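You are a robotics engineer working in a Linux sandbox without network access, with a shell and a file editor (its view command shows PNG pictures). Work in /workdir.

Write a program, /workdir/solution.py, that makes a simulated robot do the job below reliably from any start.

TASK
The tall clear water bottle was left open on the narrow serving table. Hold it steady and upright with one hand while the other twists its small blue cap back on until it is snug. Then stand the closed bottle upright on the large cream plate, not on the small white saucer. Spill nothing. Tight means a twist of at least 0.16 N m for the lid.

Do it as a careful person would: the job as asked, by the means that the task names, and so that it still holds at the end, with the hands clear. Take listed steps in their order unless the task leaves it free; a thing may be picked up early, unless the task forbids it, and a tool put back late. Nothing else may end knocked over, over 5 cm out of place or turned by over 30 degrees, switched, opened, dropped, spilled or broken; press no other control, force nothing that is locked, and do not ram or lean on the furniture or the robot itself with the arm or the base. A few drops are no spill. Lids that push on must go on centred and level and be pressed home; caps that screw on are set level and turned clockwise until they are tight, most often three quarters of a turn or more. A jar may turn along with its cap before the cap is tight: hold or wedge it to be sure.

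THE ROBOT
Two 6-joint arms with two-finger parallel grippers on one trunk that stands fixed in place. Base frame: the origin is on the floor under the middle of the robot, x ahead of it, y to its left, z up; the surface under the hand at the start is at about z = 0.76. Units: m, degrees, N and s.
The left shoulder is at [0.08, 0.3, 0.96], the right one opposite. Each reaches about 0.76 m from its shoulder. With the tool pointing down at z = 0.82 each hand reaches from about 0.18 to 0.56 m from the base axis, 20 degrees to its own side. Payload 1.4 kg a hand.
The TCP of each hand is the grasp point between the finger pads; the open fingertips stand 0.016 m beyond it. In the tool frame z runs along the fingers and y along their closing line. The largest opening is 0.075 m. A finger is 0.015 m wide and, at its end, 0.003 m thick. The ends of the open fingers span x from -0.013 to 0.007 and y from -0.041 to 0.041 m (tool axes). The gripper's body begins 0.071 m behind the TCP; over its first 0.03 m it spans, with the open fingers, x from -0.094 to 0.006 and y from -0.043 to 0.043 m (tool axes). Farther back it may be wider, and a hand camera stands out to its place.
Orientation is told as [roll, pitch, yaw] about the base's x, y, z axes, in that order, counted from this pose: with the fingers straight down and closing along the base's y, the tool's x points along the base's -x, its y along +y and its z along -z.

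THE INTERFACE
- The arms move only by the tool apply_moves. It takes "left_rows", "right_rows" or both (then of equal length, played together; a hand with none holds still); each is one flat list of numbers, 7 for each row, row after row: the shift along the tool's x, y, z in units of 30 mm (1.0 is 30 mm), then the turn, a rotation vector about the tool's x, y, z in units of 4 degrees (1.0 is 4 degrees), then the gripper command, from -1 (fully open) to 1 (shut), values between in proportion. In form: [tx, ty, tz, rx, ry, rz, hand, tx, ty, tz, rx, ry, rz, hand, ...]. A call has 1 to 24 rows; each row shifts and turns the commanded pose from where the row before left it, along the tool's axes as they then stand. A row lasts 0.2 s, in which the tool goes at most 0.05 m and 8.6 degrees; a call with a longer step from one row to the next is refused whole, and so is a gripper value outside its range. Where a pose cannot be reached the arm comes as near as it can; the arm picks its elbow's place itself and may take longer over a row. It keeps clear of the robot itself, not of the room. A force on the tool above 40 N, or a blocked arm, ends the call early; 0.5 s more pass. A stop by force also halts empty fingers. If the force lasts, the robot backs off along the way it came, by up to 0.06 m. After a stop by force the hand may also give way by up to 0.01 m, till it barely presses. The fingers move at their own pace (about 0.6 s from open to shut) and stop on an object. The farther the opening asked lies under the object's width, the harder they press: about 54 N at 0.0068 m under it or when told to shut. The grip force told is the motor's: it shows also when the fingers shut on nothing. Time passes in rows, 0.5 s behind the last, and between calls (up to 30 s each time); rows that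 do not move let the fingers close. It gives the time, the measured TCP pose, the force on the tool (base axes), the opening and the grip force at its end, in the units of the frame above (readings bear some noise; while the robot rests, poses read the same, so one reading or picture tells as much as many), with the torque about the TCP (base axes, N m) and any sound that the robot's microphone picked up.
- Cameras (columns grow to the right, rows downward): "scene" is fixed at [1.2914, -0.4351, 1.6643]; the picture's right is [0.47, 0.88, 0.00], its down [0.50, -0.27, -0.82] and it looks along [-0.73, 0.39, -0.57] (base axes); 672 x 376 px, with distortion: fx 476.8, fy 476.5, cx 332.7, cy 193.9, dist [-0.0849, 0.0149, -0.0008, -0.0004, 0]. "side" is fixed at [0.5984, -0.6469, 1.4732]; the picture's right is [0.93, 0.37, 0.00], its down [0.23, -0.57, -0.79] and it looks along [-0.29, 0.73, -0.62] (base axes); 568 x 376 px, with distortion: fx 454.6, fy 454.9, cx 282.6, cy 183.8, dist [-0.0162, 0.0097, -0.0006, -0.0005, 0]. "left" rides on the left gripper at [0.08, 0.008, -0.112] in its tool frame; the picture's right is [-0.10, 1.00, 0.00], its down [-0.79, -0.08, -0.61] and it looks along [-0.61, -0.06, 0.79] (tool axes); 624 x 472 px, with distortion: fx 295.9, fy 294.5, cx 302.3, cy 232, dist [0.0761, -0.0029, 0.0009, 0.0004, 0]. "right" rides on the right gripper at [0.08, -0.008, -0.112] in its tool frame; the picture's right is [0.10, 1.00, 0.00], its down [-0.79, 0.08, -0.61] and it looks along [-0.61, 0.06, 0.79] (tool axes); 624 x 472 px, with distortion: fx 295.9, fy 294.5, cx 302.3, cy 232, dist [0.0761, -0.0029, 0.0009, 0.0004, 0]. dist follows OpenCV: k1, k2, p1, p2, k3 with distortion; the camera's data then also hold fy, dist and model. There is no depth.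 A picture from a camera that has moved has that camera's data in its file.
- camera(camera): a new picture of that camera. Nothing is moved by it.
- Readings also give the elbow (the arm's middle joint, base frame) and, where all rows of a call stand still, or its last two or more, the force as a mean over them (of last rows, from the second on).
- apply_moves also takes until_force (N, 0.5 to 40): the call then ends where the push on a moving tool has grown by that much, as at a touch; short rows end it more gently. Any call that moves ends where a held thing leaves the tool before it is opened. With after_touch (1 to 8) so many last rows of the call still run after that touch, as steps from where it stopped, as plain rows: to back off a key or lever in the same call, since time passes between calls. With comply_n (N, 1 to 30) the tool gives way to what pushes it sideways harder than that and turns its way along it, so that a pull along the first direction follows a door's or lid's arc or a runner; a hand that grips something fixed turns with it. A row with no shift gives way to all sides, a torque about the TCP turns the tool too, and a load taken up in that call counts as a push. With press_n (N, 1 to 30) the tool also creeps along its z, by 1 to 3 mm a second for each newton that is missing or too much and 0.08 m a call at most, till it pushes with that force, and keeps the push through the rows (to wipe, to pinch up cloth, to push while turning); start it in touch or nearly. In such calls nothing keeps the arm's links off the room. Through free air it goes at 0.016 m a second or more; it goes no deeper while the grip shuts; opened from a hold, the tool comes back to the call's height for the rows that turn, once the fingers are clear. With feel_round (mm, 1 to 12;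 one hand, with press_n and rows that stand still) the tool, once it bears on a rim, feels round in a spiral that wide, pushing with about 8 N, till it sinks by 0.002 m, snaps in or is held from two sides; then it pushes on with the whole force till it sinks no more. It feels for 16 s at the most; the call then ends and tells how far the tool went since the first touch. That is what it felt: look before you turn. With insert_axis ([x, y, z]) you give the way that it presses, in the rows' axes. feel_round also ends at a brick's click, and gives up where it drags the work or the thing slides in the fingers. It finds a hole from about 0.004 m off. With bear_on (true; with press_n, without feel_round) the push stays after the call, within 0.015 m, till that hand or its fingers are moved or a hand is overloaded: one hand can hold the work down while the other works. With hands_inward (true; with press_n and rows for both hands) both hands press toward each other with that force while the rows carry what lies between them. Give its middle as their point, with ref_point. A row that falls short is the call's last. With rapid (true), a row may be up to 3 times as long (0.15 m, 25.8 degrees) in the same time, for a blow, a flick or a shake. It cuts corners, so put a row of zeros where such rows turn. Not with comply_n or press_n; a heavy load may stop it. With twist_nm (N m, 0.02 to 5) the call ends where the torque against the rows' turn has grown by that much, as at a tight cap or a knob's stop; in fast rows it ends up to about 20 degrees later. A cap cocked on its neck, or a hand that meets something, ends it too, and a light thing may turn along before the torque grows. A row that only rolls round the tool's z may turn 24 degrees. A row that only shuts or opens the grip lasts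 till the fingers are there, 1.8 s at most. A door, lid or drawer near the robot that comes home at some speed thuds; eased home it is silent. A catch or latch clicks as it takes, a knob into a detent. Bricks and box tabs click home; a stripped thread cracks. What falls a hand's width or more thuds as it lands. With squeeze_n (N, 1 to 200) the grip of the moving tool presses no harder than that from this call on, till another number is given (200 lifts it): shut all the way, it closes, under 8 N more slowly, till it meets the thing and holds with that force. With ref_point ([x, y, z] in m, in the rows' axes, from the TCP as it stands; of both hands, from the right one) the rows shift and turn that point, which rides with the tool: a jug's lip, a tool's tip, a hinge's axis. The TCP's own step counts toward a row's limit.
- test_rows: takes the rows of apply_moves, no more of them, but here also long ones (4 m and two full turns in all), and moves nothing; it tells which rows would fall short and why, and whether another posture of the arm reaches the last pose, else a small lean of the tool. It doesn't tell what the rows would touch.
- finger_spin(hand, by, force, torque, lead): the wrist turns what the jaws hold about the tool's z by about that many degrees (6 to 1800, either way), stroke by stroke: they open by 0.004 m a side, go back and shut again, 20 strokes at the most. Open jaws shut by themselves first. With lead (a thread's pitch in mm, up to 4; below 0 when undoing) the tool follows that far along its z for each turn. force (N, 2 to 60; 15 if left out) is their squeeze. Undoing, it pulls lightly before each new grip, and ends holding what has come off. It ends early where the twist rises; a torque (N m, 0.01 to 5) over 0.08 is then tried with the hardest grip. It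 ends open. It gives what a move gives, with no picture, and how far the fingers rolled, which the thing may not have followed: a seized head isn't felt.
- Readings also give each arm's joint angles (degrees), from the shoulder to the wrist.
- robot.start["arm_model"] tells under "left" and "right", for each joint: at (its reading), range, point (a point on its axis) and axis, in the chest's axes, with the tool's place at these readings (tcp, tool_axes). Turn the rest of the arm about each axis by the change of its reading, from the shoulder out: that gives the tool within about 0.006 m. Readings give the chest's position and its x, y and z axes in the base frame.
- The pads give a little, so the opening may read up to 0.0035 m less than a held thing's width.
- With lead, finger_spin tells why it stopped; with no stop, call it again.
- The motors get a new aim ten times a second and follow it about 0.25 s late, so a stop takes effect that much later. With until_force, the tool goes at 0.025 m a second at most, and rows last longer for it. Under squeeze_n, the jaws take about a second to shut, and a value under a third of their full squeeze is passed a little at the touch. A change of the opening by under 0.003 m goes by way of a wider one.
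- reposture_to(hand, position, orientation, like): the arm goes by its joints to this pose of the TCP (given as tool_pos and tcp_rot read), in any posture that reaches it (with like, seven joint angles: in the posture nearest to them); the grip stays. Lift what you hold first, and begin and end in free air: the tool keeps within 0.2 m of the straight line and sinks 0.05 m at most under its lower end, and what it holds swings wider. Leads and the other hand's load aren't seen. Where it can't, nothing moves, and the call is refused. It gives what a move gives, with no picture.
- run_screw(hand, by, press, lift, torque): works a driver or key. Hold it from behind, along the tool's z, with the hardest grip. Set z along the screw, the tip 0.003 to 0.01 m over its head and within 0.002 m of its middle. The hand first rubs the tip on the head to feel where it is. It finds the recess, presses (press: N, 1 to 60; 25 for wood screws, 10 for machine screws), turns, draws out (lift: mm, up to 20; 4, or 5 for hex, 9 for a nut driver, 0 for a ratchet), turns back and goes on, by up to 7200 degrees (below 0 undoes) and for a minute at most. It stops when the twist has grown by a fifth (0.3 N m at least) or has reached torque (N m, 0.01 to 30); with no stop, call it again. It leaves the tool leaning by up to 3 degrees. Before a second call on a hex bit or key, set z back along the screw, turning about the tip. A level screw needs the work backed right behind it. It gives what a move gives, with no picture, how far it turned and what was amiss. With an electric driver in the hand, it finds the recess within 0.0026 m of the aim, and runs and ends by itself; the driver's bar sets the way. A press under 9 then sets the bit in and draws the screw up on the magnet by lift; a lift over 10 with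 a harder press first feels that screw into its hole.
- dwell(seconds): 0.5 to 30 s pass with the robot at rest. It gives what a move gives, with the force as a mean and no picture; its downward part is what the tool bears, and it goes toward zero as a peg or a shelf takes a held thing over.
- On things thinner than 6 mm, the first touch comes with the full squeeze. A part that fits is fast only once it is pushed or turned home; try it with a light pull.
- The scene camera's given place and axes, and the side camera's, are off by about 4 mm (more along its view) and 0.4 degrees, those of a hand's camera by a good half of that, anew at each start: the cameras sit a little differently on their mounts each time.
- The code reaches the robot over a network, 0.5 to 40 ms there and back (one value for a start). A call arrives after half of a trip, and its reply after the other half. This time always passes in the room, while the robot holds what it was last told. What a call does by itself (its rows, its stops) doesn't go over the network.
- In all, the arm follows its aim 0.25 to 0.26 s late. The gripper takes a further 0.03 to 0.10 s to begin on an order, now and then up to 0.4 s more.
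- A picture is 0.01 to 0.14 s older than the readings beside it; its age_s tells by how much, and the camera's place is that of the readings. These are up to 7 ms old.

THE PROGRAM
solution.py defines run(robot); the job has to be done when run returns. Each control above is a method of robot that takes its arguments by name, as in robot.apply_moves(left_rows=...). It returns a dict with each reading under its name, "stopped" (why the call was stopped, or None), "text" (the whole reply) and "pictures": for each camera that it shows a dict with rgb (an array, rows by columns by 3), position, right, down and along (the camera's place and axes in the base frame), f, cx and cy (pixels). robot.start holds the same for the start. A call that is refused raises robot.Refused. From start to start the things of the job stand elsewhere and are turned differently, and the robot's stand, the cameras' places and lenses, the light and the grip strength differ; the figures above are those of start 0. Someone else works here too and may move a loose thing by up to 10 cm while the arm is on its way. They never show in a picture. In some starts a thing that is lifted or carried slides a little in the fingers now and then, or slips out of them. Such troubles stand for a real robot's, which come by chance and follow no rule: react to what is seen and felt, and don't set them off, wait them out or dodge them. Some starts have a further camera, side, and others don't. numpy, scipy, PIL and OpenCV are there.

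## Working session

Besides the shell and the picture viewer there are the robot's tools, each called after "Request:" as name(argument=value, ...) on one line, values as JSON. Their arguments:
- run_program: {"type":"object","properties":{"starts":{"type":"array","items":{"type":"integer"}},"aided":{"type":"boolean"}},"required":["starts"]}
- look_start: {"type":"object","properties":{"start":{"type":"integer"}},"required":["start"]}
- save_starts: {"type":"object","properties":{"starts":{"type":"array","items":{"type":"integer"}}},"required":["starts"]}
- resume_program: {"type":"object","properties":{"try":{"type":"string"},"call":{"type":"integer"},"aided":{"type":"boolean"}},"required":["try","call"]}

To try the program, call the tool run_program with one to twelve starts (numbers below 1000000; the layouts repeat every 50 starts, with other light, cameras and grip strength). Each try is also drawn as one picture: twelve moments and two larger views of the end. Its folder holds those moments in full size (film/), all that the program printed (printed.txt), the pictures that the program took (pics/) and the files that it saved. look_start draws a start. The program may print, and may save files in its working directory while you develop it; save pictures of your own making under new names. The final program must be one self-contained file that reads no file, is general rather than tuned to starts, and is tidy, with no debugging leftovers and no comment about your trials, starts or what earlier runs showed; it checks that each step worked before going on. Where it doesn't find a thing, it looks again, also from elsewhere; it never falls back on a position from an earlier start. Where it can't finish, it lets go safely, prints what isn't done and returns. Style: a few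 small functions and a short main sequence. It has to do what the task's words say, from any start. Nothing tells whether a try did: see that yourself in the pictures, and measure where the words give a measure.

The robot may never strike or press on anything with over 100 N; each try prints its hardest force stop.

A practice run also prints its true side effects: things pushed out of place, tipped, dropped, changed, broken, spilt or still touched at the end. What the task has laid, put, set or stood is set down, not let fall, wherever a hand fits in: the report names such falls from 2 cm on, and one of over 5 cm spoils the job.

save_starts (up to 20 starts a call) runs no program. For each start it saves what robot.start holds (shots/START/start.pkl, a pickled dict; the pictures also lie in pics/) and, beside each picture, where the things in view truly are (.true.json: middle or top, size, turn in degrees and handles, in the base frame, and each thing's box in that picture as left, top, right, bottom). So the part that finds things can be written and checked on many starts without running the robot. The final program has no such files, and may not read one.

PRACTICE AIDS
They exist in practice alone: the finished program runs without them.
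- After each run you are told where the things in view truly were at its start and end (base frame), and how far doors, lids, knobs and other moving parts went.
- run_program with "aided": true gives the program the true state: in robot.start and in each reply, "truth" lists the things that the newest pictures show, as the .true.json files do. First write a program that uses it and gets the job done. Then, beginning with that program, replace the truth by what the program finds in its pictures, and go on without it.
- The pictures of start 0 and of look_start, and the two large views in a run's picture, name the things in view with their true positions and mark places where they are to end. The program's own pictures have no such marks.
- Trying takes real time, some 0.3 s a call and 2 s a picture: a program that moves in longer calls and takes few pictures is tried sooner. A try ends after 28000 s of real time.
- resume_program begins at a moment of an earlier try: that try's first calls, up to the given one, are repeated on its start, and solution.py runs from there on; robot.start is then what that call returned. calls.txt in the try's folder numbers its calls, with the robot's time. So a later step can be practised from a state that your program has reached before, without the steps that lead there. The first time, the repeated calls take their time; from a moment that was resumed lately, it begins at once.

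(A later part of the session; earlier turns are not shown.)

```bash
cd /workdir; sed -n 1,520p solution.py
```

```text
"""Screw the cap onto the open water bottle, then stand the bottle on the large plate."""
from contextlib import suppress
from functools import lru_cache

import cv2
import numpy as np
from scipy.optimize import least_squares
from scipy.spatial.transform import Rotation

UP = np.array([0.0, 0.0, 1.0])
TOOL_DOWN = np.diag([-1.0, 1.0, -1.0])
TABLE = 0.76
JOINT_STIFFNESS = np.array([80, 80, 80, 10, 10, 10])


class Trouble(Exception):
    """A step that did not work."""


# ---------------------------------------------------------------- geometry

def unit(v):
    return v / (np.linalg.norm(v, axis=-1, keepdims=True) + 1e-12)


def turn(degrees):
    return Rotation.from_rotvec(np.radians(degrees)).as_matrix()


def angles(matrix):
    return np.degrees(Rotation.from_matrix(matrix).as_rotvec())


def facing(yaw, pitch):
    """Tool axes with the fingers heading along yaw and pointing pitch degrees below level."""
    return turn(yaw * UP) @ turn([0, pitch - 90, 0]) @ TOOL_DOWN


def yaw_of(rot):
    return float(np.degrees(np.arctan2(-rot[0, 1], rot[1, 1])))


def pitch_of(rot):
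    return float(np.degrees(np.arctan2(-rot[2, 2], -rot[2, 0])))


def heading(yaw):
    return turn(yaw * UP)[:, 0]


def at_height(p, z):
    return np.array([p[0], p[1], z])


def apart(a, b):
    return float(np.hypot(a[0] - b[0], a[1] - b[1]))


# ---------------------------------------------------------------- moving

class Arm:
    """One arm: keeps track of its commanded pose and commands only what its joints can reach."""

    def __init__(self, robot, name):
        self.robot, self.name, self.grip, self.load = robot, name, -1.0, 0.0
        self.first_height, self.grip_height, self.slips, self.missed_grips = 0.0, 0.0, 0, 0
        self.pitch, self.picked_at, self.table, self.slant, self.deeper = 90, None, TABLE, 0.0, 0.0
        model, chest = robot.start["arm_model"][name], np.array(robot.start["chest position"])
        joints = [i for i, axis in enumerate(model["axis"]) if any(axis)]
        self.zero, limits, points, axes = (np.array(model[key], float)[joints] for key in ("at", "range", "point", "axis"))
        self.limits = np.array([limits[:, 0] + [3, 3, 36, 3, 3, 3], limits[:, 1] - 3])
        self.points, self.axes = points + chest, unit(axes)
        self.tcp_zero = model["tcp"] + chest
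        self.rot_zero = Rotation.from_matrix(np.transpose(model["tool_axes"])).as_matrix()
        self.base = at_height(self.points[0], 0)
        self.read(robot.start)
        self.aim, self.aim_rot = self.goal, self.goal_rot = self.pos, self.rot

    def read(self, reply):
        self.pos = np.array(reply[self.name + "_tool_pos"])
        self.rot = Rotation.from_euler("xyz", reply[self.name + "_tcp_rot"], degrees=True).as_matrix() @ TOOL_DOWN
        self.gap = reply[self.name + "_finger_gap"]
        self.force, self.moment = np.array(reply[self.name + "_wrist_force"]), np.array(reply[self.name + "_moment"])

    def bearing(self, p):
        return float(np.degrees(np.arctan2(p[1] - self.base[1], p[0] - self.base[0])))

    def polar(self, radius, yaw, z):
        return self.base + radius * heading(yaw) + z * UP

    def links(self, joints):
        """The places of the joints and of the tool, the joints' axes and the tool's axes at these joint angles."""
        rot, shift, points, axes = np.eye(3), np.zeros(3), [], []
        for point, axis, step in zip(self.points, self.axes, turn(self.axes * (joints - self.zero)[:, None])):
            points.append(rot @ point + shift)
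            axes.append(rot @ axis)
            rot, shift = rot @ step, shift + rot @ (point - step @ point)
        return np.array(points + [rot @ self.tcp_zero + shift]), axes, rot @ self.rot_zero

    def chain(self, joints):
        """Tool position, tool axes and Jacobian at these joint angles."""
        points, axes, rot = self.links(joints)
        return points[-1], rot, np.c_[np.cross(axes, points[-1] - points[:-1]), axes].T

    def skeleton(self):
        """Points along the arm as it stands."""
        points = self.links(self.posture(self.pos, self.rot)[0])[0]
        return np.linspace(points[:-1], points[1:], 10).reshape(-1, 3)

    def posture(self, pos, rot):
        """The joint angles that come nearest to a pose, and by how much (m) they miss it."""
        weights = np.array([1, 1, 1, 0.3, 0.3, 0.3])

        def miss(joints):
            reached, reached_rot, _ = self.chain(joints)
            return weights * np.r_[reached - pos, np.radians(angles(reached_rot @ rot.T))]

        swing = self.zero[0] + self.axes[0, 2] * (self.bearing(pos) - self.bearing(self.tcp_zero))
        fit = least_squares(miss, np.clip([swing, 35, 105, 0, 90, 0], *self.limits), bounds=self.limits, max_nfev=30,
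                            jac=lambda joints: np.radians(weights[:, None] * self.chain(joints)[2]), gtol=1e-10)
        return fit.x, np.linalg.norm(fit.fun)

    def reaches(self, pos, rot, spare=4):
        joints, miss = self.posture(pos, rot)
        return miss < 0.001 and (np.abs(self.limits - joints) > spare).all()

    def play(self, poses, **options):
        """Command a list of poses, one a row. Returns why the robot stopped early, or None."""
        for first in range(0, len(poses), 24):
            rows, aim, aim_rot = [], self.aim, self.aim_rot
            for pos, rot in poses[first:first + 24]:
                pos, rot, _ = self.chain(self.posture(pos, rot)[0])
                rows += [*(aim_rot.T @ (pos - aim) / 0.03), *(angles(aim_rot.T @ rot) / 4), self.grip]
                aim, aim_rot = pos, rot
            reply = self.robot.apply_moves(**{self.name + "_rows": [float(v) for v in rows]}, **options)
            self.read(reply)
            if "passed its limit" in reply["text"] and reply[self.name + "_joint angles"][3] < 48:
                self.limits[0, 2] = min(self.limits[0, 2] + 4, 50)  # with the elbow near straight, friction reads as force
            if reply["stopped"] or "out of reach" in reply["text"]:
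                self.aim, self.aim_rot = self.pos, self.rot
                return reply["stopped"]
            self.aim, self.aim_rot = aim, aim_rot
        return None

    def arc(self, pos, rot, to_pos, to_rot):
        """The way between two poses round the arm's base: its length, its turn and the pose at a share of it."""
        begin, end = (np.array([apart(p, self.base), self.bearing(p), p[2]]) for p in (pos, to_pos))
        swing = end[1] - begin[1]
        twist = angles(rot.T @ turn(-swing * UP) @ to_rot)
        return (np.linalg.norm((end - begin) * [1, np.radians(max(begin[0], end[0])), 1]),
                np.linalg.norm(rot @ twist + swing * UP),
                lambda share: (self.polar(*(begin + share * (end - begin))), turn(share * swing * UP) @ rot @ turn(share * twist)))

    def glide(self, pos, rot, speed=0.15, **options):
        """Ease the commanded pose to a new one."""
        length, degrees, along = self.arc(self.aim, self.aim_rot, pos, rot)
        count = int(1 + 1.5 * max(length / speed / 0.2, degrees / 7))
        t = np.arange(1, count + 1) / count
        return self.play([along(share) for share in t * t * (3 - 2 * t)], **options)

    def braced(self, pos, rot, load):
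        """What to command so that the soft joints, giving way under a load (N), bring the tool to a pose."""
        jacobian = self.chain(self.posture(pos, rot)[0])[2]
        sag = jacobian @ (jacobian[2] * load / JOINT_STIFFNESS)
        return pos + sag[:3], turn(np.degrees(sag[3:])) @ rot

    def bear(self, poses, load):
        """Go through poses with a load in the hand: pull a little harder than it needs, then leave a part of it to friction."""
        rows = [(self.aim, self.aim_rot)]
        for pos, rot in poses:
            length, _, along = self.arc(*rows[-1], *self.braced(pos, rot, 1.25 * load))
            rows += [along(share) for share in np.linspace(0, 1, int(length / 0.035) + 4)[1:]]
        self.goal, self.goal_rot, self.load = pos, rot, load
        return self.play(rows[1:] + [rows[-1], self.braced(pos, rot, 0.75 * load)])

    def move(self, pos, rot=None, **options):
        self.goal, self.goal_rot = pos, self.goal_rot if rot is None else rot
        if stop := self.glide(self.goal, self.goal_rot, **options):
            raise Trouble(stop)

    def reach(self, pos, rot=None, **options):
        """Go to a pose in free air and work off what friction has left of the way."""
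        self.move(pos, rot, **options)
        for _ in range(3):
            shift, twist = pos - self.pos, angles(self.goal_rot @ self.rot.T)
            if np.linalg.norm(shift) < 0.0012 and np.linalg.norm(twist) < 0.7:
                break
            self.glide(self.aim + 0.8 * shift, turn(0.7 * twist) @ self.aim_rot)
        if np.linalg.norm(pos - self.pos) > 0.012:
            raise Trouble(f"the {self.name} hand did not get to its place")

    def fingers(self, grip, **options):
        self.grip = grip
        self.play([(self.aim, self.aim_rot)], **options)

    def look(self):
        return View(self.robot.camera(camera=self.name)["pictures"][self.name])


# ---------------------------------------------------------------- seeing
# A pose is (x, y, z, lean_x, lean_y): the foot of a round thing and the slant of its axis.
# Pixels and picture directions are complex numbers, column + 1j * row.

class View:
    """A picture, with the means to score how well the outlines of round things lie on its edges."""

    def __init__(self, picture, doubt=0.025):
        self.lens, self.doubt = picture, doubt
        self.origin = np.array(picture["position"], float)
        self.axes = np.array([picture[key] for key in ("right", "down", "along")], float)
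        rgb = picture["rgb"].astype(np.float32)
        log, root = np.log(rgb + 15), np.sqrt(rgb + 5) / 3
        self.layers = {"light": log.mean(2), "blue": log[..., 2] - log[..., 0], "tint": root[..., 2] - root[..., 0]}
        self.mask = np.ones(rgb.shape[:2], np.float32)

    def ignore(self, points, radius):
        """Disregard the edges that are seen on balls round these points."""
        for point, pixel in zip(points, self.lathe(points @ np.eye(3, 5), 0, 0, [0])[:, 0]):
            size = radius * self.lens["f"] / np.linalg.norm(point - self.origin)
            cv2.circle(self.mask, (int(pixel.real), int(pixel.imag)), int(size), 0, -1)

    def table_poses(self):
        """Upright poses on the table within the arms' range, about three pixels apart."""
        lens = self.lens
        rows, columns = np.mgrid[0:lens["rgb"].shape[0]:3, 0:lens["rgb"].shape[1]:3].reshape(2, -1)
        rays = np.c_[(columns - lens["cx"]) / lens["f"], (rows - lens["cy"]) / lens["fy"], np.ones(len(rows))] @ self.axes
        rays = rays[rays[:, 2] < -0.1]
        feet = self.origin + rays * (TABLE - self.origin[2]) / rays[:, 2:]
        feet = feet[(feet[:, 0] > -0.1) & (np.hypot(feet[:, 0], abs(feet[:, 1]) - 0.3) < 0.85)][:30000]
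        return np.c_[feet, np.zeros((len(feet), 2))]

    def lathe(self, poses, radius, height, angle):
        """Pixels of points on round things; angle 0 faces the camera and rising angles run anticlockwise."""
        foot, axis = poses[:, :3] - self.origin, axis_of(poses)
        side = unit(np.cross(foot, axis))
        frame = np.float32(np.stack([foot, axis, np.cross(side, axis), side]) @ self.axes.T).transpose(0, 2, 1)[..., None]
        radius, height, angle = np.float32(radius), np.float32(height), np.float32(np.radians(angle))
        x, y, depth = frame[0] + height * frame[1] + radius * np.cos(angle) * frame[2] + radius * np.sin(angle) * frame[3]
        x, y, lens = x / np.maximum(depth, 1e-3), y / np.maximum(depth, 1e-3), self.lens
        square = np.minimum(x * x + y * y, 2)
        bend = 1 + square * (float(lens["dist"][0]) + square * float(lens["dist"][1]))
        return x * bend * float(lens["f"]) + float(lens["cx"]) + 1j * (y * bend * float(lens["fy"]) + float(lens["cy"]))

    def flanks(self, poses, low, high, count=6):
        """Pixels of the two silhouette lines of a cone, given by (radius, height) at its ends."""
        radius, height = np.linspace(low, high, count).T
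        away = self.origin - poses[:, None, :3]
        taper = (high[0] - low[0]) / (high[1] - low[1])
        cosine = (radius + taper * (away[..., 2] - height)) / np.hypot(away[..., 0], away[..., 1])
        angle = np.degrees(np.arccos(np.clip(cosine, -0.9, 0.9)))
        return self.lathe(poses, radius, height, angle), self.lathe(poses, radius, height, -angle)[:, ::-1]

    def mean(self, pixels, layer):
        return sample(self.layers[layer], pixels).mean(1)

    @lru_cache(16)
    def edges(self, layer, blur, power, faint):
        image = cv2.GaussianBlur(self.layers[layer], (0, 0), 0.8)
        slope = (cv2.Sobel(image, -1, 1, 0) + 1j * cv2.Sobel(image, -1, 0, 1)) / 8
        field = self.mask * (slope / np.hypot(abs(slope), faint)) ** power
        return cv2.GaussianBlur(np.dstack([field.real, field.imag]), (0, 0), blur)

    def match(self, curves, layer, blur, signed=True, faint=0.04):
        """-1..1 for each curve: how far the layer has an edge along it (if signed: rising to its left)."""
        power, step = 1 if signed else 2, np.diff(curves)
        field = sample(self.edges(layer, blur, power, faint), curves[:, 1:] - step / 2)
        normal = (-1j * step / (abs(step) + 1e-9)) ** power
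        return (field[..., 0] * normal.real + field[..., 1] * normal.imag).mean(1)


def sample(image, pixels):
    return cv2.remap(image, np.float32(pixels.real), np.float32(pixels.imag), cv2.INTER_LINEAR)


def axis_of(pose):
    return unit(np.concatenate([pose[..., 3:5], np.ones_like(pose[..., :1])], -1))


NEAR_ARC, LABEL_TOP = np.linspace(-65, 65, 8), 0.108
BODY = [((0.0304, 0.01), (0.0304, 0.058)), ((0.0315, 0.062), (0.0315, 0.13)), ((0.029, 0.14), (0.014, 0.18))]


def bottle_outline(view, poses, blur, weights):
    return sum(weight / 2 * view.match(line, "light", blur, signed=False)
               for weight, cone in zip(weights, BODY) for line in view.flanks(poses, *cone))


def bottle_from_afar(view, poses, blur):
    """The bottle's outline, with a pale label that has a blue lower border."""
    low, high = (view.lathe(poses, 0.0315, height, NEAR_ARC) for height in (0.059, 0.1085))
    sides = sum(view.match(line, "light", blur) for line in view.flanks(poses, (0.0315, 0.07), (0.0315, 0.108), 4))
    label = sides - view.match(high, "light", blur) + view.match(low, "blue", blur)
    below, pale, above = (view.mean(view.lathe(poses, radius, height, NEAR_ARC[2:6]), "light")
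                          for radius, height in ((0.03, 0.035), (0.0315, 0.092), (0.022, 0.16)))
    contrast = np.clip(0.7 + 2 * (pale - np.minimum(below, above)), 0.7, 1)
    return (bottle_outline(view, poses, blur, (0.2, 0.2, 0.2)) + 0.1 * label) * contrast


def bottle_close(view, poses, blur):
    """The bottle's outline and its label: a blue border, low at the back and high in front, and a blue line on top."""
    def border(height, blur):
        arc = view.lathe(poses, 0.0315, height, NEAR_ARC)
        return view.match(arc, "light", blur) - view.match(arc, "blue", blur)

    foot, top = (view.match(view.lathe(poses, 0.0315, height, NEAR_ARC), "blue", blur) for height in (0.061, 0.1095))
    inner = np.minimum(0.8 * border(0.064, blur).clip(0) + 1.2 * border(0.0775, max(blur, 2)).clip(0), 1.6)
    label = 0.135 * foot + 0.07 * inner - 0.14 * border(LABEL_TOP, blur) - 0.1 * top
    return bottle_outline(view, poses, blur, (0.1, 0.2, 0.25)) + label


def bottle_held(view, poses, blur):
    """The same; the pose is that of the label's top."""
    return bottle_close(view, poses - LABEL_TOP * axis_of(poses) @ np.eye(3, 5), blur)


def cap_lying(view, poses, blur):
    """A blue disc: the near half of its lower rim, its sides and the far half of its upper rim."""
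    angle = np.interp(range(25), [0, 8, 12, 20, 24], [-90, 90, 90, 270, 270])
    height = np.interp(range(25), [0, 8, 12, 20, 24], [0, 0, 0.013, 0.013, 0])
    outline = view.lathe(poses, 0.0155, height, angle)
    inside = view.mean(view.lathe(poses, 0.008, 0.008, np.arange(0, 360, 60)), "blue")
    return view.match(outline, "blue", blur, faint=0.08) * np.clip(0.7 + inside, 0, 1)


def drum(view, poses, blur, radius, low, high):
    """The near lower rim and the sides of a blue cylinder."""
    angle = np.r_[[-85] * 4, np.linspace(-75, 75, 13), [85] * 4]
    height = np.interp(range(len(angle)), [0, 3, 17, 20], [high, low, low, high])
    return view.match(view.lathe(poses, radius, height, angle), "tint", blur, faint=0.15)


def cap_held(view, poses, blur):
    return drum(view, poses, blur, 0.0155, 0, 0.009)


def neck_open(view, poses, blur):
    """The blue ring round the bottle's neck; the pose is that of the mouth above it."""
    inner = view.lathe(poses, 0.0144, -0.0123, np.linspace(-100, 100, 17))
    return (drum(view, poses, blur, 0.0157, -0.0159, -0.0123) - view.match(inner, "tint", blur, faint=0.15)) / 2


def neck_capped(view, poses, blur):
    """The ring and the cap above it; the pose is that of the mouth."""
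    return drum(view, poses, blur, 0.0157, -0.0159, 0.003)


def cap_side(view, mouth):
    """How blue the picture is where the side of a cap on the neck would be."""
    return view.mean(view.lathe(np.r_[mouth, 0, 0][None], 0.0155, -0.001, NEAR_ARC[2:6]), "blue")[0]


def cap_on_rim(view, poses, blur):
    """The cap level with the mouth. In place of a slant the pose holds the cap's offset from the mouth, 1 mm a degree."""
    cap, offset = poses * [1, 1, 1, 0, 0], np.degrees(poses[:, 3:]) / 1000 @ np.eye(2, 5)
    return 0.4 * cap_held(view, cap, blur) + 0.6 * neck_open(view, cap - offset, blur)


def plate_lying(view, poses, blur):
    """A pale disc of the large plate's size."""
    return view.match(view.lathe(poses, 0.099, 0.02, np.linspace(0, 360, 33)), "light", blur, faint=0.08)


CLUTTER = {bottle_from_afar: 0.48, cap_lying: 0.66, plate_lying: 0.6}


def fit(view, thing, guess, sideways, along, up=0.0, lean=0.0, count=2000):
    """The best pose of a thing within the given distances (m) and lean (degrees) of a guess, and its score."""
    ahead = unit((guess[:3] - view.origin) * [1, 1, 0])
    across, lean = np.cross(UP, ahead), np.radians(lean)
    spread = np.zeros((5, 5))
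    spread[:3, :3], spread[3:, 3:] = [sideways * across, along * ahead, up * UP], lean * np.eye(2)
    random = np.random.default_rng(0)
    steps = random.uniform(-1, 1, (4 * count, 5))
    for stage, blur in enumerate((3, 2, 2, 1, 1, 1, 0.5, 0.5, 0.5)):
        scores = thing(view, guess + steps @ spread, blur)
        best = steps[np.argsort(-scores)[:max(count // 40 >> stage, 4)]]
        shape = np.r_[0.12 * 0.6 ** stage * np.eye(5), (best - best.mean(0)) / np.sqrt(4 * len(best))]
        steps = random.permutation(np.resize(best, (count, 5))) + random.normal(size=(count, len(shape))) @ shape
        steps = np.r_[best, steps.clip(-1.3, 1.3)]
    return guess + best[0] @ spread, float(scores.max())


@lru_cache(48)
def sightings(view, thing, most=3):
    """The likeliest places of a thing on the table in one view, as (foot, score)."""
    poses, found = view.table_poses(), []
    scores = thing(view, poses, 2) if len(poses) else []
    while len(poses) and len(found) < most:
        peak = poses[np.argmax(scores)]
        size = np.linalg.norm(peak[:3] - view.origin)
        pose, score = fit(view, thing, peak, 0.01 * size, 0.03 * size, 0.4 * view.doubt, 100 * view.doubt, count=200)
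        found.append((pose[:3], score))
        others = np.linalg.norm(poses - peak, axis=1) > 0.05
        poses, scores = poses[others], scores[others]
    return found


def locate(views, thing, near=None, hidden=0.0):
    """The place on the table that the views agree on best for a thing of which a share may be hidden, or None."""
    floor = CLUTTER[thing] * (1 - hidden)
    seen = [(foot, (score - floor) ** 2, view) for view in views for foot, score in sightings(view, thing)
            if score > floor and (near is None or apart(foot, near) < 0.17)]
    groups = [[max(close, key=lambda sight: sight[1]) for view in views
               if (close := [sight for sight in seen if sight[2] is view and apart(sight[0], foot) < 5 * view.doubt])]
              for foot, _, _ in seen]
    best = max(groups, key=lambda group: sum(vote for _, vote, _ in group), default=[])
    if sum(vote for _, vote, _ in best) < 0.03:
        return None
    weights = [vote / view.doubt ** 4 for _, vote, view in best]
    return at_height(np.average([foot for foot, _, _ in best], 0, weights), TABLE)


def fixed_views(robot):
    return [View(robot.camera(camera=name)["pictures"][name], doubt=0.012)
            for name in ("scene", "side") if name in robot.start["pictures"]]

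# ---------------------------------------------------------------- finding

STATIONS = [("right", 45, 62), ("right", 10, 70), ("right", -25, 72), ("left", -45, 60), ("left", 0, 72),
            ("left", 45, 84), ("left", 90, 84), ("left", 20, 62), ("left", -25, 84),
            ("right", -45, 62), ("right", -10, 60), ("right", 25, 84)]


def park(arm, yaw=None, pitch=70):
    """Raise the hand above everything and draw it in; there its reading shows what it is commanded to."""
    if arm.aim[2] < 1.02:
        arm.move(arm.aim + 0.03 * UP, arm.aim_rot, speed=0.08)
        arm.move(at_height(arm.aim, 1.05), facing(yaw_of(arm.aim_rot), min(65, pitch_of(arm.aim_rot) + 25)))
    yaw = {"left": 0, "right": -20}[arm.name] if yaw is None else yaw
    arm.move(arm.polar(0.25, yaw, 1.08), facing(yaw, pitch), speed=0.24)
    if np.linalg.norm(arm.aim - arm.pos) > 0.009 or np.linalg.norm(angles(arm.aim_rot @ arm.rot.T)) > 2:
        arm.aim, arm.aim_rot = arm.pos, arm.rot
        arm.move(arm.goal)


def survey(arms, things):
    """Look over the table with the given arms, from one station after another, until the things are found."""
    views = fixed_views(arms[0].robot)
    stations = [(arm, yaw, pitch) for name, yaw, pitch in STATIONS for arm in arms if arm.name == name]
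    for count, (arm, yaw, pitch) in enumerate(stations, 1):
        park(arm, yaw, pitch)
        views.append(arm.look())
        if count >= 2 * len(arms) + 1:
            places = [locate(views, thing) for thing in things]
            if all(place is not None for place in places):
                for arm in arms:
                    park(arm)
                return places
    raise Trouble("not everything was found on the table")


def table_spots(bottle, cap, plate):
    """Free places that must be on the table, since they lie between things that stand on it."""
    shares = np.linspace(0, 1, 16)
    ends = [plate + 0.06 * heading(yaw) for yaw in range(0, 360, 45)]
    spots = [(1 - a) * (bottle + b * (cap - bottle)) + a * end for a in shares for b in shares[:12:2] for end in ends]
    return [spot for spot in np.unique(np.round(spots, 2), axis=0) if apart(spot, plate) > 0.16]


def best_spot(spots, cost, allowed=lambda spot: True):
    spot = next((spot for spot in sorted(spots, key=cost) if allowed(spot)), None)
    if spot is None:
        raise Trouble("no free place is within reach")
    return spot


# ---------------------------------------------------------------- the bottle

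GRIP_HEIGHT, GRIP_PITCH, STAND_OFF = 0.089, 17, 0.11
BOTTLE_HEIGHT, BOTTLE_WEIGHT, PLATE_FLOOR = 0.213, 4.4, TABLE + 0.007


def side_yaws(arm, foot, back):
    """The headings, best first, for holding a bottle at this place with room before the trunk to come from so far back."""
    grip = at_height(foot, TABLE + GRIP_HEIGHT)
    for offset in (0, 15, -15, 30, -30, 45, -45, 60, -60):
        yaw = arm.bearing(foot) + offset
        way, rot = heading(yaw), facing(yaw, GRIP_PITCH)
        heel = grip - (back + 0.12) * way
        if apart(heel, arm.base) > 0.19 and (heel[0] > 0.215 or abs(heel[1]) > 0.3) and all(
                arm.reaches(p, rot) for p in (grip + 0.05 * UP + 0.015 * way, grip - back * way, grip - back * way + 0.04 * UP)):
            yield yaw


def side_yaw(arm, foot, back):
    return next(side_yaws(arm, foot, back), None)


def side_grip(pose, yaw, back):
    """The tool pose that is square to the bottle and so far short of holding it."""
    tilt = Rotation.align_vectors(axis_of(pose), UP)[0].as_matrix()
    return pose[:3] + tilt @ (GRIP_HEIGHT * UP - back * heading(yaw)), tilt @ facing(yaw, GRIP_PITCH)


def holds_bottle(arm):
    """Whether the fingers are on the bottle's body, about where they first gripped it."""
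    return arm.grip > 0 and 0.057 < arm.gap < 0.068 and arm.grip_height < arm.first_height + 0.02


def face_bottle(arm, foot):
    """Hold the hand high before the bottle, following it if it stands elsewhere. Returns its foot and the heading to it."""
    for _ in range(3):
        yaws = list(side_yaws(arm, foot, STAND_OFF))[:3]
        if not yaws:
            raise Trouble("the bottle is out of reach")
        yaw = yaws[arm.missed_grips % len(yaws)]
        arm.move(at_height(foot - 1.3 * STAND_OFF * heading(yaw), 1.02), facing(yaw, 55))
        seen = locate([arm.look()] + fixed_views(arm.robot), bottle_from_afar, near=foot)
        if seen is None or apart(seen, foot) < 0.045:
            return foot, yaw
        foot = seen
    raise Trouble("the bottle is not where it was seen")


def take_bottle(arm, place):
    """Come down before the bottle and grip it from the side. Returns where it was seen from afar."""
    arm.fingers(-1)
    foot, yaw = face_bottle(arm, place)
    arm.missed_grips += 1
    arm.move(at_height(foot - 1.15 * STAND_OFF * heading(yaw), TABLE + GRIP_HEIGHT + 0.04), facing(yaw, GRIP_PITCH + 5))
```

```bash
cd /workdir; sed -n 520,1061p solution.py
```

```text
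    arm.move(at_height(foot - 1.15 * STAND_OFF * heading(yaw), TABLE + GRIP_HEIGHT + 0.04), facing(yaw, GRIP_PITCH + 5))
    pose, score = fit(arm.look(), bottle_close, np.r_[foot, 0, 0], 0.05, 0.05, 0.045, 7, count=5000)
    close_in(arm, pose, score, yaw)
    arm.missed_grips = 0
    return foot


def close_in(arm, pose, score, yaw):
    """Close in on the seen bottle along a heading, steering by the hand's camera, and grip it."""
    for back in (0.085, 0.055, 0.055, 0.055):
        if score < 0.5:
            break
        arm.reach(*side_grip(pose, yaw, back), speed=0.08)
        before, (pose, score) = pose, fit(arm.look(), bottle_close, pose, 0.015, 0.02, 0.015, 4)
        if back < 0.06 and score >= 0.5 and abs((pose - before)[:3] @ heading(yaw + 90)) < 0.002:
            arm.reach(*side_grip(pose, yaw, 0.03), speed=0.05)
            arm.reach(*side_grip(pose, yaw, 0), speed=0.05)
            arm.fingers(1, squeeze_n=40)
            arm.first_height = arm.grip_height = arm.pos[2] - TABLE
            if holds_bottle(arm):
                return
            break
    let_go(arm)
    raise Trouble("the bottle was not gripped")


def let_go(arm):
    """Stand the bottle if it hangs, open the hand and draw it back."""
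    if arm.load:
        set_down(arm)
    arm.fingers(-1)
    arm.move(arm.aim - 0.075 * heading(yaw_of(arm.aim_rot)) + 0.005 * UP, arm.aim_rot, speed=0.06)


def watch_grip(arm):
    """See by its label whether the bottle has slid down in the fingers, and note how high it is held now."""
    if arm.gap < 0.057:
        return
    axis, slid = arm.rot @ facing(0, GRIP_PITCH)[2], arm.grip_height - arm.first_height
    label = arm.pos - 0.005 * arm.rot[:, 2] + (LABEL_TOP - GRIP_HEIGHT - 0.026 - min(slid, 0.02)) * axis
    pose, score = fit(arm.look(), bottle_held, np.r_[label, axis[:2] / axis[2]], 0.006, 0.014, 0.03, 8, count=1500)
    seen = (arm.pos - pose[:3]) @ axis_of(pose) + LABEL_TOP - GRIP_HEIGHT
    if score > 0.58 and seen > slid + 0.008:
        arm.grip_height = arm.first_height + seen


def carry(arm, spot, onto_plate=False):
    """Bring the held bottle to hang low over a spot, in short steps, watching the grip after each."""
    yaw = side_yaw(arm, spot, 0.075)
    if yaw is None:
        raise Trouble("the place for the bottle is out of reach")
    rot, weight, stop = turn((yaw - yaw_of(arm.goal_rot)) * UP) @ arm.goal_rot, BOTTLE_WEIGHT, None
    for _ in range(40):
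        height, gap = TABLE + arm.grip_height + (0.04 if onto_plate else 0.025), arm.gap
        length, degrees, along = arm.arc(at_height(arm.goal, height), arm.goal_rot, at_height(spot, height), rot)
        hanging = arm.load and arm.goal[2] > height - 0.001
        if hanging and length < 0.001:
            return
        share = 1 / np.ceil(max(length / 0.045, degrees / 12)) if hanging else 0
        stop = arm.bear([along(0), along(share)] if stop else [along(share)], weight)
        over_plate = onto_plate and apart(arm.pos, spot) < 0.14
        if arm.pos[2] > height + 0.022 or arm.gap < gap - 0.004:
            catch_slip(arm, *along(share / 2), on_rim=over_plate and apart(arm.pos, spot) > 0.04)
        elif not stop:
            weight = np.clip(weight + 40 * (height - 0.005 - arm.pos[2]), 3.8, 5.8)
            watch_grip(arm)
            if arm.grip_height > arm.first_height + 0.03 and not over_plate and can_regrip(arm, arm.goal):
                arm.slips += 1
                raise Trouble("the bottle has slid down in the hand")
    raise Trouble("the bottle did not get to its place")


def spot_on_plate(arm, plate):
    """The place nearest to the plate's middle at which the arm can stand the bottle."""
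    spots = [plate] + [plate + radius * heading(yaw) for radius in (0.012, 0.025) for yaw in range(0, 360, 45)]
    return best_spot(spots, lambda spot: apart(spot, plate), lambda spot: side_yaw(arm, spot, 0.075) is not None)


def can_regrip(arm, place):
    return arm.slips < 6 and side_yaw(arm, place, STAND_OFF) is not None


def catch_slip(arm, pos, rot, on_rim):
    """The bottle has slid down and stands near a pose. Give it up for a new grip, unless it is safer to keep hold."""
    arm.slips += 1
    if arm.gap < 0.018:
        arm.bear([(arm.pos + 0.02 * UP, arm.rot)], 0)
    else:
        unload(arm, at_height(pos, arm.pos[2] - 0.005), rot)
    arm.grip_height = arm.pos[2] - TABLE
    if arm.gap < 0.018 or (not on_rim and can_regrip(arm, pos)):
        raise Trouble("the bottle slipped in the hand")


def unload(arm, pos, rot):
    """Go down to a pose, and lower still until the bottle stands and no longer pulls the hand down."""
    for _ in range(4):
        if not arm.bear([(pos, rot)], 0) and arm.pos[2] > pos[2]:
            return
        pos = at_height(pos, min(pos[2], arm.pos[2] - 0.005))


def set_down(arm, level=TABLE):
    """Stand the bottle on what is under it."""
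    unload(arm, at_height(arm.goal, level + arm.grip_height - 0.003), arm.goal_rot)
    arm.grip_height = arm.pos[2] - level


# ---------------------------------------------------------------- the cap

PINCH, FINGERTIP = np.array([-0.002, 0, 0.008]), np.array([0.007, 0, 0.016])
SEAT_DEPTH, RING_DEPTH, OVER_BOTTLE, TIGHT = 0.0065, 0.014, 0.27, 0.42


def steepest(arm, point, flattest=42):
    """The steepest pitch at which the hand reaches a point."""
    return next((pitch for pitch in range(90, flattest, -4) if arm.reaches(point, facing(arm.bearing(point), pitch), 2)), flattest)


def pinch(foot, rot, clearance):
    """Where the tool is when its pads are beside a cap and its tips so far above the cap's lower rim."""
    return at_height(foot - rot @ PINCH, foot[2] + clearance - (rot @ FINGERTIP)[2])


def holds_cap(arm):
    return arm.grip > 0 and 0.028 < arm.gap < 0.036


def find_cap(arm, guess, window):
    """The foot of the lying cap. As it lies level on the table, it also tells how the arm misreads height and slant."""
    pose, score = fit(arm.look(), cap_lying, np.r_[guess, 0, 0], window, window, min(window, 0.04), 6, int(1500 + 70000 * window))
    if score < 0.62:
        raise Trouble("the cap is not where it was seen")
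    arm.table, arm.slant = pose[2], pose[3:] @ heading(arm.bearing(pose))[:2]
    return pose[:3]


def point_at_cap(arm, foot, distance, bottle):
    """Point the hand at the cap from a distance, at the steepest pitch that also serves over the bottle."""
    yaw, beyond = arm.bearing(foot), bottle + 0.015 * heading(arm.bearing(bottle))
    points = foot + 0.015 * (UP + heading(yaw)), foot + 0.06 * UP, at_height(beyond, foot[2] + OVER_BOTTLE - 0.003)
    arm.pitch = min(steepest(arm, point) for point in points)
    rot = facing(yaw, arm.pitch)
    arm.move(foot - distance * rot[:, 2], rot)


def seek_cap(arm, place, bottle):
    """Look for the cap at its place, then short of it and beyond it. Returns its foot."""
    arm.fingers(-1)
    for ahead in (0, -0.08, 0.06):
        guess = place + ahead * heading(arm.bearing(place))
        point_at_cap(arm, guess, 0.14, bottle)
        with suppress(Trouble):
            return find_cap(arm, guess, 0.08)
    raise Trouble("the cap is not found near its place")


def take_cap(arm, foot, bottle):
    """Come down on the cap, steering by the hand's camera; pinch it with the tips on the table and lift it."""
    point_at_cap(arm, foot, 0.08, bottle)
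    foot, rot = find_cap(arm, foot, 0.04), arm.goal_rot
    for clearance in (0.027, 0.016, 0.016, 0.016):
        arm.reach(pinch(foot, rot, clearance), speed=0.1)
        before, foot = foot, find_cap(arm, foot, 0.02)
        if clearance < 0.02 and np.linalg.norm(foot - before) < 0.005:
            break
    arm.reach(pinch(foot, rot, 0.003), speed=0.04)
    arm.fingers(-0.05)
    arm.glide(arm.aim - 0.013 * rot[2, 2] ** 2 * UP, arm.aim_rot, speed=0.02)
    arm.picked_at = arm.aim, arm.aim_rot
    arm.fingers(1, squeeze_n=35)
    arm.move(arm.goal + 0.04 * UP, speed=0.06)
    if not holds_cap(arm):
        raise Trouble("the cap was not gripped")


def put_cap_back(arm):
    """Lay the held cap down where it was picked up."""
    pos, rot = arm.picked_at
    arm.move(at_height(arm.aim, arm.table + OVER_BOTTLE), arm.aim_rot, speed=0.08)
    arm.move(at_height(pos, arm.table + OVER_BOTTLE), rot)
    arm.reach(pos + 0.04 * UP)
    arm.move(pos, speed=0.03)
    arm.fingers(-1)


def find_cap_in_hand(arm, view):
    """The middle of the held cap's lower rim, in the tool's axes."""
    guess = arm.pos - pinch(np.zeros(3), arm.rot, 0.004)
    pose, score = fit(view, cap_held, np.r_[guess, 0, 0], 0.004, 0.006, 0.007)
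    if score < 0.4 or not holds_cap(arm):
        raise Trouble("the cap slipped in the hand")
    return arm.rot.T @ (pose[:3] - arm.pos)


def find_mouth(view, thing, guess, sideways, up):
    pose, score = fit(view, thing, np.r_[guess, 0, 0], sideways, sideways, up, count=int(600 + 100000 * sideways))
    if score < 0.5:
        raise Trouble("the bottle's neck is not where it should be")
    return pose[:3]


def find_neck(arm, bottle):
    """Hold the cap high over the bottle, at one place after another, until the neck is in view. Returns the mouth."""
    rot, guess = facing(yaw := arm.bearing(bottle), arm.pitch), at_height(bottle, arm.table + BOTTLE_HEIGHT)
    for shift in [0] + [0.035 * heading(yaw + angle) for angle in (0, -90, 90, 180)]:
        arm.move(at_height(bottle - rot @ PINCH + shift, arm.table + OVER_BOTTLE), rot)
        pose, score = fit(arm.look(), neck_open, np.r_[guess, 0, 0], 0.04, 0.04, 0.016, count=5000)
        if score > 0.55:
            return pose[:3]
    raise Trouble("the bottle's neck is not found")


def hover(arm, mouth):
    """Bring the cap down to just over the mouth. Returns where it is held and the pose to command for landing."""
    held = find_cap_in_hand(arm, arm.look())
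    for height, window in ((0.028, 0.012), (0.014, 0.006)):
        arm.reach(mouth - arm.goal_rot @ held + height * UP, speed=0.06)
        view = arm.look()
        held, mouth = find_cap_in_hand(arm, view), find_mouth(view, neck_open, mouth, window, 0.7 * window)
    return held, arm.aim + mouth - arm.pos - arm.rot @ held


def land(arm, aim, rim):
    """Come down at a place until the cap is borne, always from the same side so that friction errs alike.
    Returns the height to aim at the next time."""
    top, stalls = aim + 0.012 * UP, 0
    corners = [arm.aim, at_height(arm.aim, top[2]), top + 0.01 * heading(arm.bearing(aim) + 135), top, aim]
    arm.play([(pos, arm.aim_rot) for a, b in zip(corners, corners[1:]) for pos in np.linspace(a, b, 4)[1:]])
    for _ in range(11):
        height = arm.pos[2]
        arm.glide(arm.aim - 0.004 * UP, arm.aim_rot, speed=0.025)
        stalls = stalls + 1 if height - arm.pos[2] < 0.0015 else 0
        if arm.pos[2] < rim - 2 * SEAT_DEPTH:
            break
        if stalls >= (1 if arm.pos[2] < rim + 0.002 else 2):  # above the known rim, a single stall may be friction
            return arm.aim[2] + 0.004 * (stalls + 1)
    raise Trouble("the cap was lowered and met nothing")


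def next_offset(misses):
    """Given the seen offsets (ahead, aside) from the mouth at which the cap stayed on the rim, the likeliest one to fit."""
    grid = np.mgrid[-4:4.1:0.25, -3:3.1:0.25].reshape(2, -1).T / 1000

    def fits(offsets):
        return np.exp(-(np.linalg.norm(grid[:, None] - offsets, axis=2) / 0.0011) ** 4)

    odds = (4 + (((grid - [0.0007, 0]) / [0.0012, 0.0007]) ** 2).sum(1)) ** -3 * np.prod(1 - 0.9 * fits(misses), axis=1)
    return grid[np.argmax(fits(grid) @ odds)]


def seat_cap(arm, mouth):
    """Set the cap down on the mouth again and again, mending its place, until it sinks in. Returns the mouth."""
    held, aim = hover(arm, mouth)
    axes = turn(yaw_of(arm.goal_rot) * UP)[:, :2]
    aim, rim, misses = aim + axes @ [0.002, 0.001] + 0.004 * UP, 0, []
    while len(misses) < 12 and holds_cap(arm):
        height = land(arm, aim, rim)
        cap = arm.pos + arm.rot @ held
        if arm.pos[2] < rim - 0.004:
            return find_mouth(arm.look(), neck_capped, cap + SEAT_DEPTH * UP, 0.004, 0.004)
        pose, score = fit(arm.look(), cap_on_rim, np.r_[cap, 0, 0], 0.004, 0.006, 0.007, 9, count=1500)
        if score < 0.45:
            raise Trouble("the cap is not seen on the mouth")
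        held, rim = arm.rot.T @ (pose[:3] - arm.pos), arm.pos[2]
        misses.append(np.degrees(pose[3:]) / 1000 @ axes[:2] - [RING_DEPTH * arm.slant, 0])
        aim = at_height(aim + axes @ np.clip(next_offset(misses) - misses[-1], -0.007, 0.007), height)
    raise Trouble("the cap did not go onto the neck")


def on_cap(mouth, rot, deeper=0.0):
    """Where the tool pinches the seated cap: deep, but less so for a flat hand, which lies close over the other one."""
    return pinch(mouth, rot, -min(0.002 + 0.01 * rot[2, 2] ** 2 + deeper, 0.01))


def stroke_ends(arm, mouth, pitch, other_yaw):
    """The headings from and to which the hand can turn the cap, with the elbow well bent and clear of the other hand."""
    ends, least, most = [], other_yaw + min(60, 2 * (90 - pitch)), other_yaw + 115
    for step in (5, -5):
        yaw = middle = arm.bearing(mouth)
        while abs(yaw - middle) < 70 and (yaw < most if step > 0 else yaw > least) and arm.reaches(
                on_cap(mouth - 0.003 * UP, rot := facing(yaw + step, pitch)), rot, [3, 3, 8, 3, 3, 3]):
            yaw += step
        ends.append(yaw)
    return ends


def swing(arm, centre, degrees, sink=0.0, **options):
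    """Turn the hand about the upright line through a point."""
    shares = np.linspace(0, 1, int(abs(degrees) / 6.5) + 2)[1:]
    return arm.play([(centre + turn(s * degrees * UP) @ (arm.aim - centre) - s * sink * UP, turn(s * degrees * UP) @ arm.aim_rot)
                     for s in shares], **options)


def stroke(arm, mouth, end):
    """Turn the held cap clockwise up to a heading and let go of it. Returns the angle and the twist that stopped it."""
    begin = yaw_of(arm.rot)
    resisted = swing(arm, mouth, min(end - yaw_of(arm.aim_rot), 0), 0.002, twist_nm=0.22)
    for _ in range(12 if resisted else 0):
        if arm.moment[2] < TIGHT and yaw_of(arm.aim_rot) > end - 5:
            swing(arm, mouth, -2)
    result = begin - yaw_of(arm.rot), arm.moment[2] if resisted else 0.0
    arm.glide(arm.pos, arm.rot)
    arm.fingers(-0.4)
    return result


def regrip(arm, mouth, yaw, pitch):
    """Turn the open hand back to a heading, above the other hand; centre it on the cap and pinch. Returns the mouth."""
    arm.glide(pinch(mouth, rot := facing(yaw_of(arm.rot), pitch), 0.004), rot, speed=0.06)
    swing(arm, mouth, yaw - yaw_of(rot))
    rot = facing(yaw, pitch)
    for window in (0.018, 0.014, 0.008, 0.008):
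        mouth = find_mouth(arm.look(), neck_capped, mouth, window, window)
        grip = on_cap(mouth, rot, arm.deeper)
        if np.linalg.norm(grip - arm.pos) < 0.002:
            break
        if abs((grip - arm.pos) @ rot[:, 1]) > 0.007:  # a fingertip would come down on the cap's top
            arm.reach(at_height(grip, arm.pos[2]), rot, speed=0.04)
        arm.reach(grip, rot, speed=0.04)
    arm.fingers(1, squeeze_n=35)
    if arm.gap < 0.03:  # only the very tips are on the cap, or they have missed it
        arm.deeper += 0.002
    if not holds_cap(arm):
        raise Trouble("the cap was not gripped again")
    return mouth + arm.pos - grip


# ---------------------------------------------------------------- the job

class Job:
    """The steps of the job, and what is known of its state."""

    def __init__(self, robot):
        self.robot, self.left, self.right = robot, Arm(robot, "left"), Arm(robot, "right")
        self.cap = self.plate = self.spots = self.mouth = self.stood = None
        self.turned, self.placings, self.cap_tried, self.tight, self.done = 0.0, 0, False, False, False

    def next_step(self):
        if self.stood is not None:
            return self.check_plate
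        if not holds_bottle(self.left):
            return self.hold_bottle
        if self.tight:
            return self.stand_on_plate
        if self.mouth is not None:
            return self.tighten_cap
        return self.put_cap_on if holds_cap(self.right) else self.fetch_cap

    def work_spot(self, bottle, allowed=lambda spot: True):
        """The place for the bottle at which the right hand turns best and still has room to pick up the cap."""
        left, right = self.left, self.right

        def room(spot):
            return (spot - right.base) @ heading(right.bearing(self.cap) + 90)

        def cost(spot):
            return (max(apart(spot, right.base), 0.36) + 0.1 * abs(apart(spot, left.base) - 0.5)
                    + 3 * max(0.14 - room(spot), 0) + 0.04 * (spot is not bottle))

        handy = [spot for spot in self.spots if 0.37 < apart(spot, left.base) < 0.64]
        return best_spot(handy + [bottle], cost, lambda spot: room(spot) > 0.1 and allowed(spot)
                         and (spot is bottle or side_yaw(left, spot, STAND_OFF) is not None))

    def look_round(self):
        """Find the things that the job still needs. Returns the bottle's place."""
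        arms = [self.right, self.left]
        for arm in arms:
            park(arm)
        if self.mouth is not None or holds_cap(self.right):
            bottle, self.plate = survey(arms, [bottle_from_afar, plate_lying])
        else:
            bottle, self.cap, self.plate = survey(arms, [bottle_from_afar, cap_lying, plate_lying])
            self.spots = table_spots(bottle, self.cap, self.plate)
        return bottle

    def hold_bottle(self):
        """Get the bottle into the left hand; the right hand first passes it along if it stands out of reach."""
        left, right = self.left, self.right
        if left.grip > 0:
            bottle = at_height(left.goal, TABLE)
            if self.tight and apart(bottle, self.plate) < 0.04:
                return self.release()
            let_go(left)
        else:
            bottle = self.look_round()
        if side_yaw(left, bottle, STAND_OFF) is None and not holds_cap(right):
            spot = self.work_spot(bottle, lambda spot: spot is not bottle and side_yaw(right, spot, 0.075) is not None)
            bottle = take_bottle(right, bottle)
            try:
                carry(right, spot + at_height(right.goal - bottle, 0))
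            finally:
                let_go(right)
            park(right)
            bottle = spot
        take_bottle(left, bottle)

    def fetch_cap(self):
        """Bring the bottle to where it is out of the right hand's way and pick up the cap."""
        left, right, bottle = self.left, self.right, at_height(self.left.goal, TABLE)
        if self.cap_tried:
            self.cap, self.cap_tried = survey([right], [cap_lying])[0], False
        spot = self.work_spot(bottle)
        if apart(spot, bottle) > 0.015:
            carry(left, spot)
            return set_down(left)
        self.cap_tried = True
        foot = seek_cap(right, self.cap, bottle)
        if apart(foot, self.cap) > 0.04:
            self.cap, self.cap_tried = at_height(foot, TABLE), False
            return park(right)
        take_cap(right, foot, bottle)

    def put_cap_on(self):
        """Lift the cap straight up, bring it across to the bottle and seat it."""
        right = self.right
        above = at_height(right.aim, right.table + OVER_BOTTLE)
        right.move(above, facing(right.bearing(above), min(right.pitch, steepest(right, above, 26))))
        self.mouth, self.turned = seat_cap(right, find_neck(right, self.left.pos)), 0.0

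    def tighten_cap(self):
        """Turn the seated cap stroke by stroke until the wrist feels that it is tight."""
        right, left_yaw = self.right, yaw_of(self.left.rot)
        ends = {pitch: stroke_ends(right, self.mouth, pitch, left_yaw) for pitch in range(90, 41, -6)}
        pitch = max(ends, key=lambda pitch: min(ends[pitch][0] - ends[pitch][1], 110) * (90 + pitch))
        if holds_cap(right):
            self.turned += stroke(right, self.mouth, stroke_ends(right, self.mouth, right.pitch, left_yaw)[1])[0]
        else:
            rot = facing(right.bearing(self.mouth), pitch)
            right.reach(pinch(self.mouth, rot, 0.04), rot)
            self.mouth = find_mouth(view := right.look(), neck_capped, self.mouth, 0.02, 0.015)
            if cap_side(view, self.mouth) < 0:
                self.mouth = None
                raise Trouble("the cap has come off the neck")
        while self.turned < 720:
            self.mouth = regrip(right, self.mouth, ends[pitch][0], pitch)
            angle, twist = stroke(right, self.mouth, ends[pitch][1])
            self.turned += max(angle, 10)
            if twist >= TIGHT and self.turned > 170:
                print(f"The cap is tight after {self.turned:.0f} degrees, with {twist:.2f} N m at the wrist.")
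                self.tight = True
                return park(right)
        raise Trouble("the cap does not get tight")

    def follow_plate(self, *hand_views):
        """Look past the arms with the fixed cameras and mend the plate's place. Tells whether it is seen."""
        views = fixed_views(self.robot)
        for view in views:
            view.ignore(np.r_[self.left.skeleton(), self.right.skeleton()], 0.04)
        plate = locate([*views, *hand_views], plate_lying, self.plate, hidden=0.5)
        if plate is not None:
            self.plate = plate if apart(plate, self.plate) > 0.04 else (plate + self.plate) / 2
        return plate is not None

    def stand_on_plate(self):
        """Carry the bottle until it is seen to hang over the middle of the plate, and set it down."""
        left = self.left
        for _ in range(4):
            self.follow_plate()
            spot = spot_on_plate(left, self.plate)
            if apart(left.goal, spot) < 0.015:
                break
            carry(left, spot, onto_plate=True)
        set_down(left, PLATE_FLOOR)
        self.release()

    def release(self):
        """Let go of the bottle on the plate and see that it stays standing; take it again if it is far from the middle."""
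        left = self.left
        height = PLATE_FLOOR + left.first_height
        foot = at_height(left.pos, height - GRIP_HEIGHT)
        let_go(left)
        left.move(at_height(left.goal, height + 0.01))
        pose, score = fit(left.look(), bottle_close, np.r_[foot, 0, 0], 0.025, 0.025, 0.025, 7, count=4000)
        if score < 0.5:
            raise Trouble("the bottle is not seen standing on the plate")
        self.stood, self.placings = at_height(pose, TABLE), self.placings + 1
        if self.placings < 3 and apart(pose, spot_on_plate(left, self.plate)) > 0.025:
            close_in(left, pose, score, yaw_of(left.goal_rot))
            self.stood = None

    def check_plate(self):
        """With the hands clear, look from one place after another to see that the plate is still under the bottle."""
        left, views = self.left, []
        for aside, pitch in ((0, 78), (0, 88), (-20, 84), (20, 66)):
            park(left, left.bearing(self.stood) + aside, pitch)
            views.append(left.look())
            if self.follow_plate(*views):
                break
        else:
            raise Trouble("the plate is not seen")
        bottle, self.stood = self.stood, None
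        if apart(bottle, self.plate) > 0.06:
            raise Trouble("the plate is not under the bottle")
        self.done = True

    def back_off(self):
        """After a step has failed, put down what hangs in the hands and bring the right hand clear."""
        left, right = self.left, self.right
        if left.load:
            let_go(left)
            park(left)
        if self.mouth is not None and not self.tight:
            right.fingers(-0.4)
        if holds_cap(right):
            put_cap_back(right)
            self.cap_tried = False
        park(right)

    def leave(self):
        """Let go of whatever is still held and bring both hands clear."""
        if self.left.grip > 0:
            let_go(self.left)
        park(self.left)
        if holds_cap(self.right):
            attempt(lambda: put_cap_back(self.right))
        park(self.right)


def attempt(step):
    """Run a step and tell whether it worked."""
    try:
        step()
    except Exception as trouble:
        print("Trouble:", trouble)
        return False
    return True


def run(robot):
    job, troubles = Job(robot), 0
    for _ in range(60):
        if not attempt(job.next_step()):
            troubles += 1
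            attempt(job.back_off)
        if job.done or troubles == 16:
            break
    attempt(job.leave)
    if job.done:
        print("Done: the closed bottle stands on the plate.")
    else:
        print("Not done: standing the bottle on the plate" + ("." if job.tight else ", and tightening its cap."))
```

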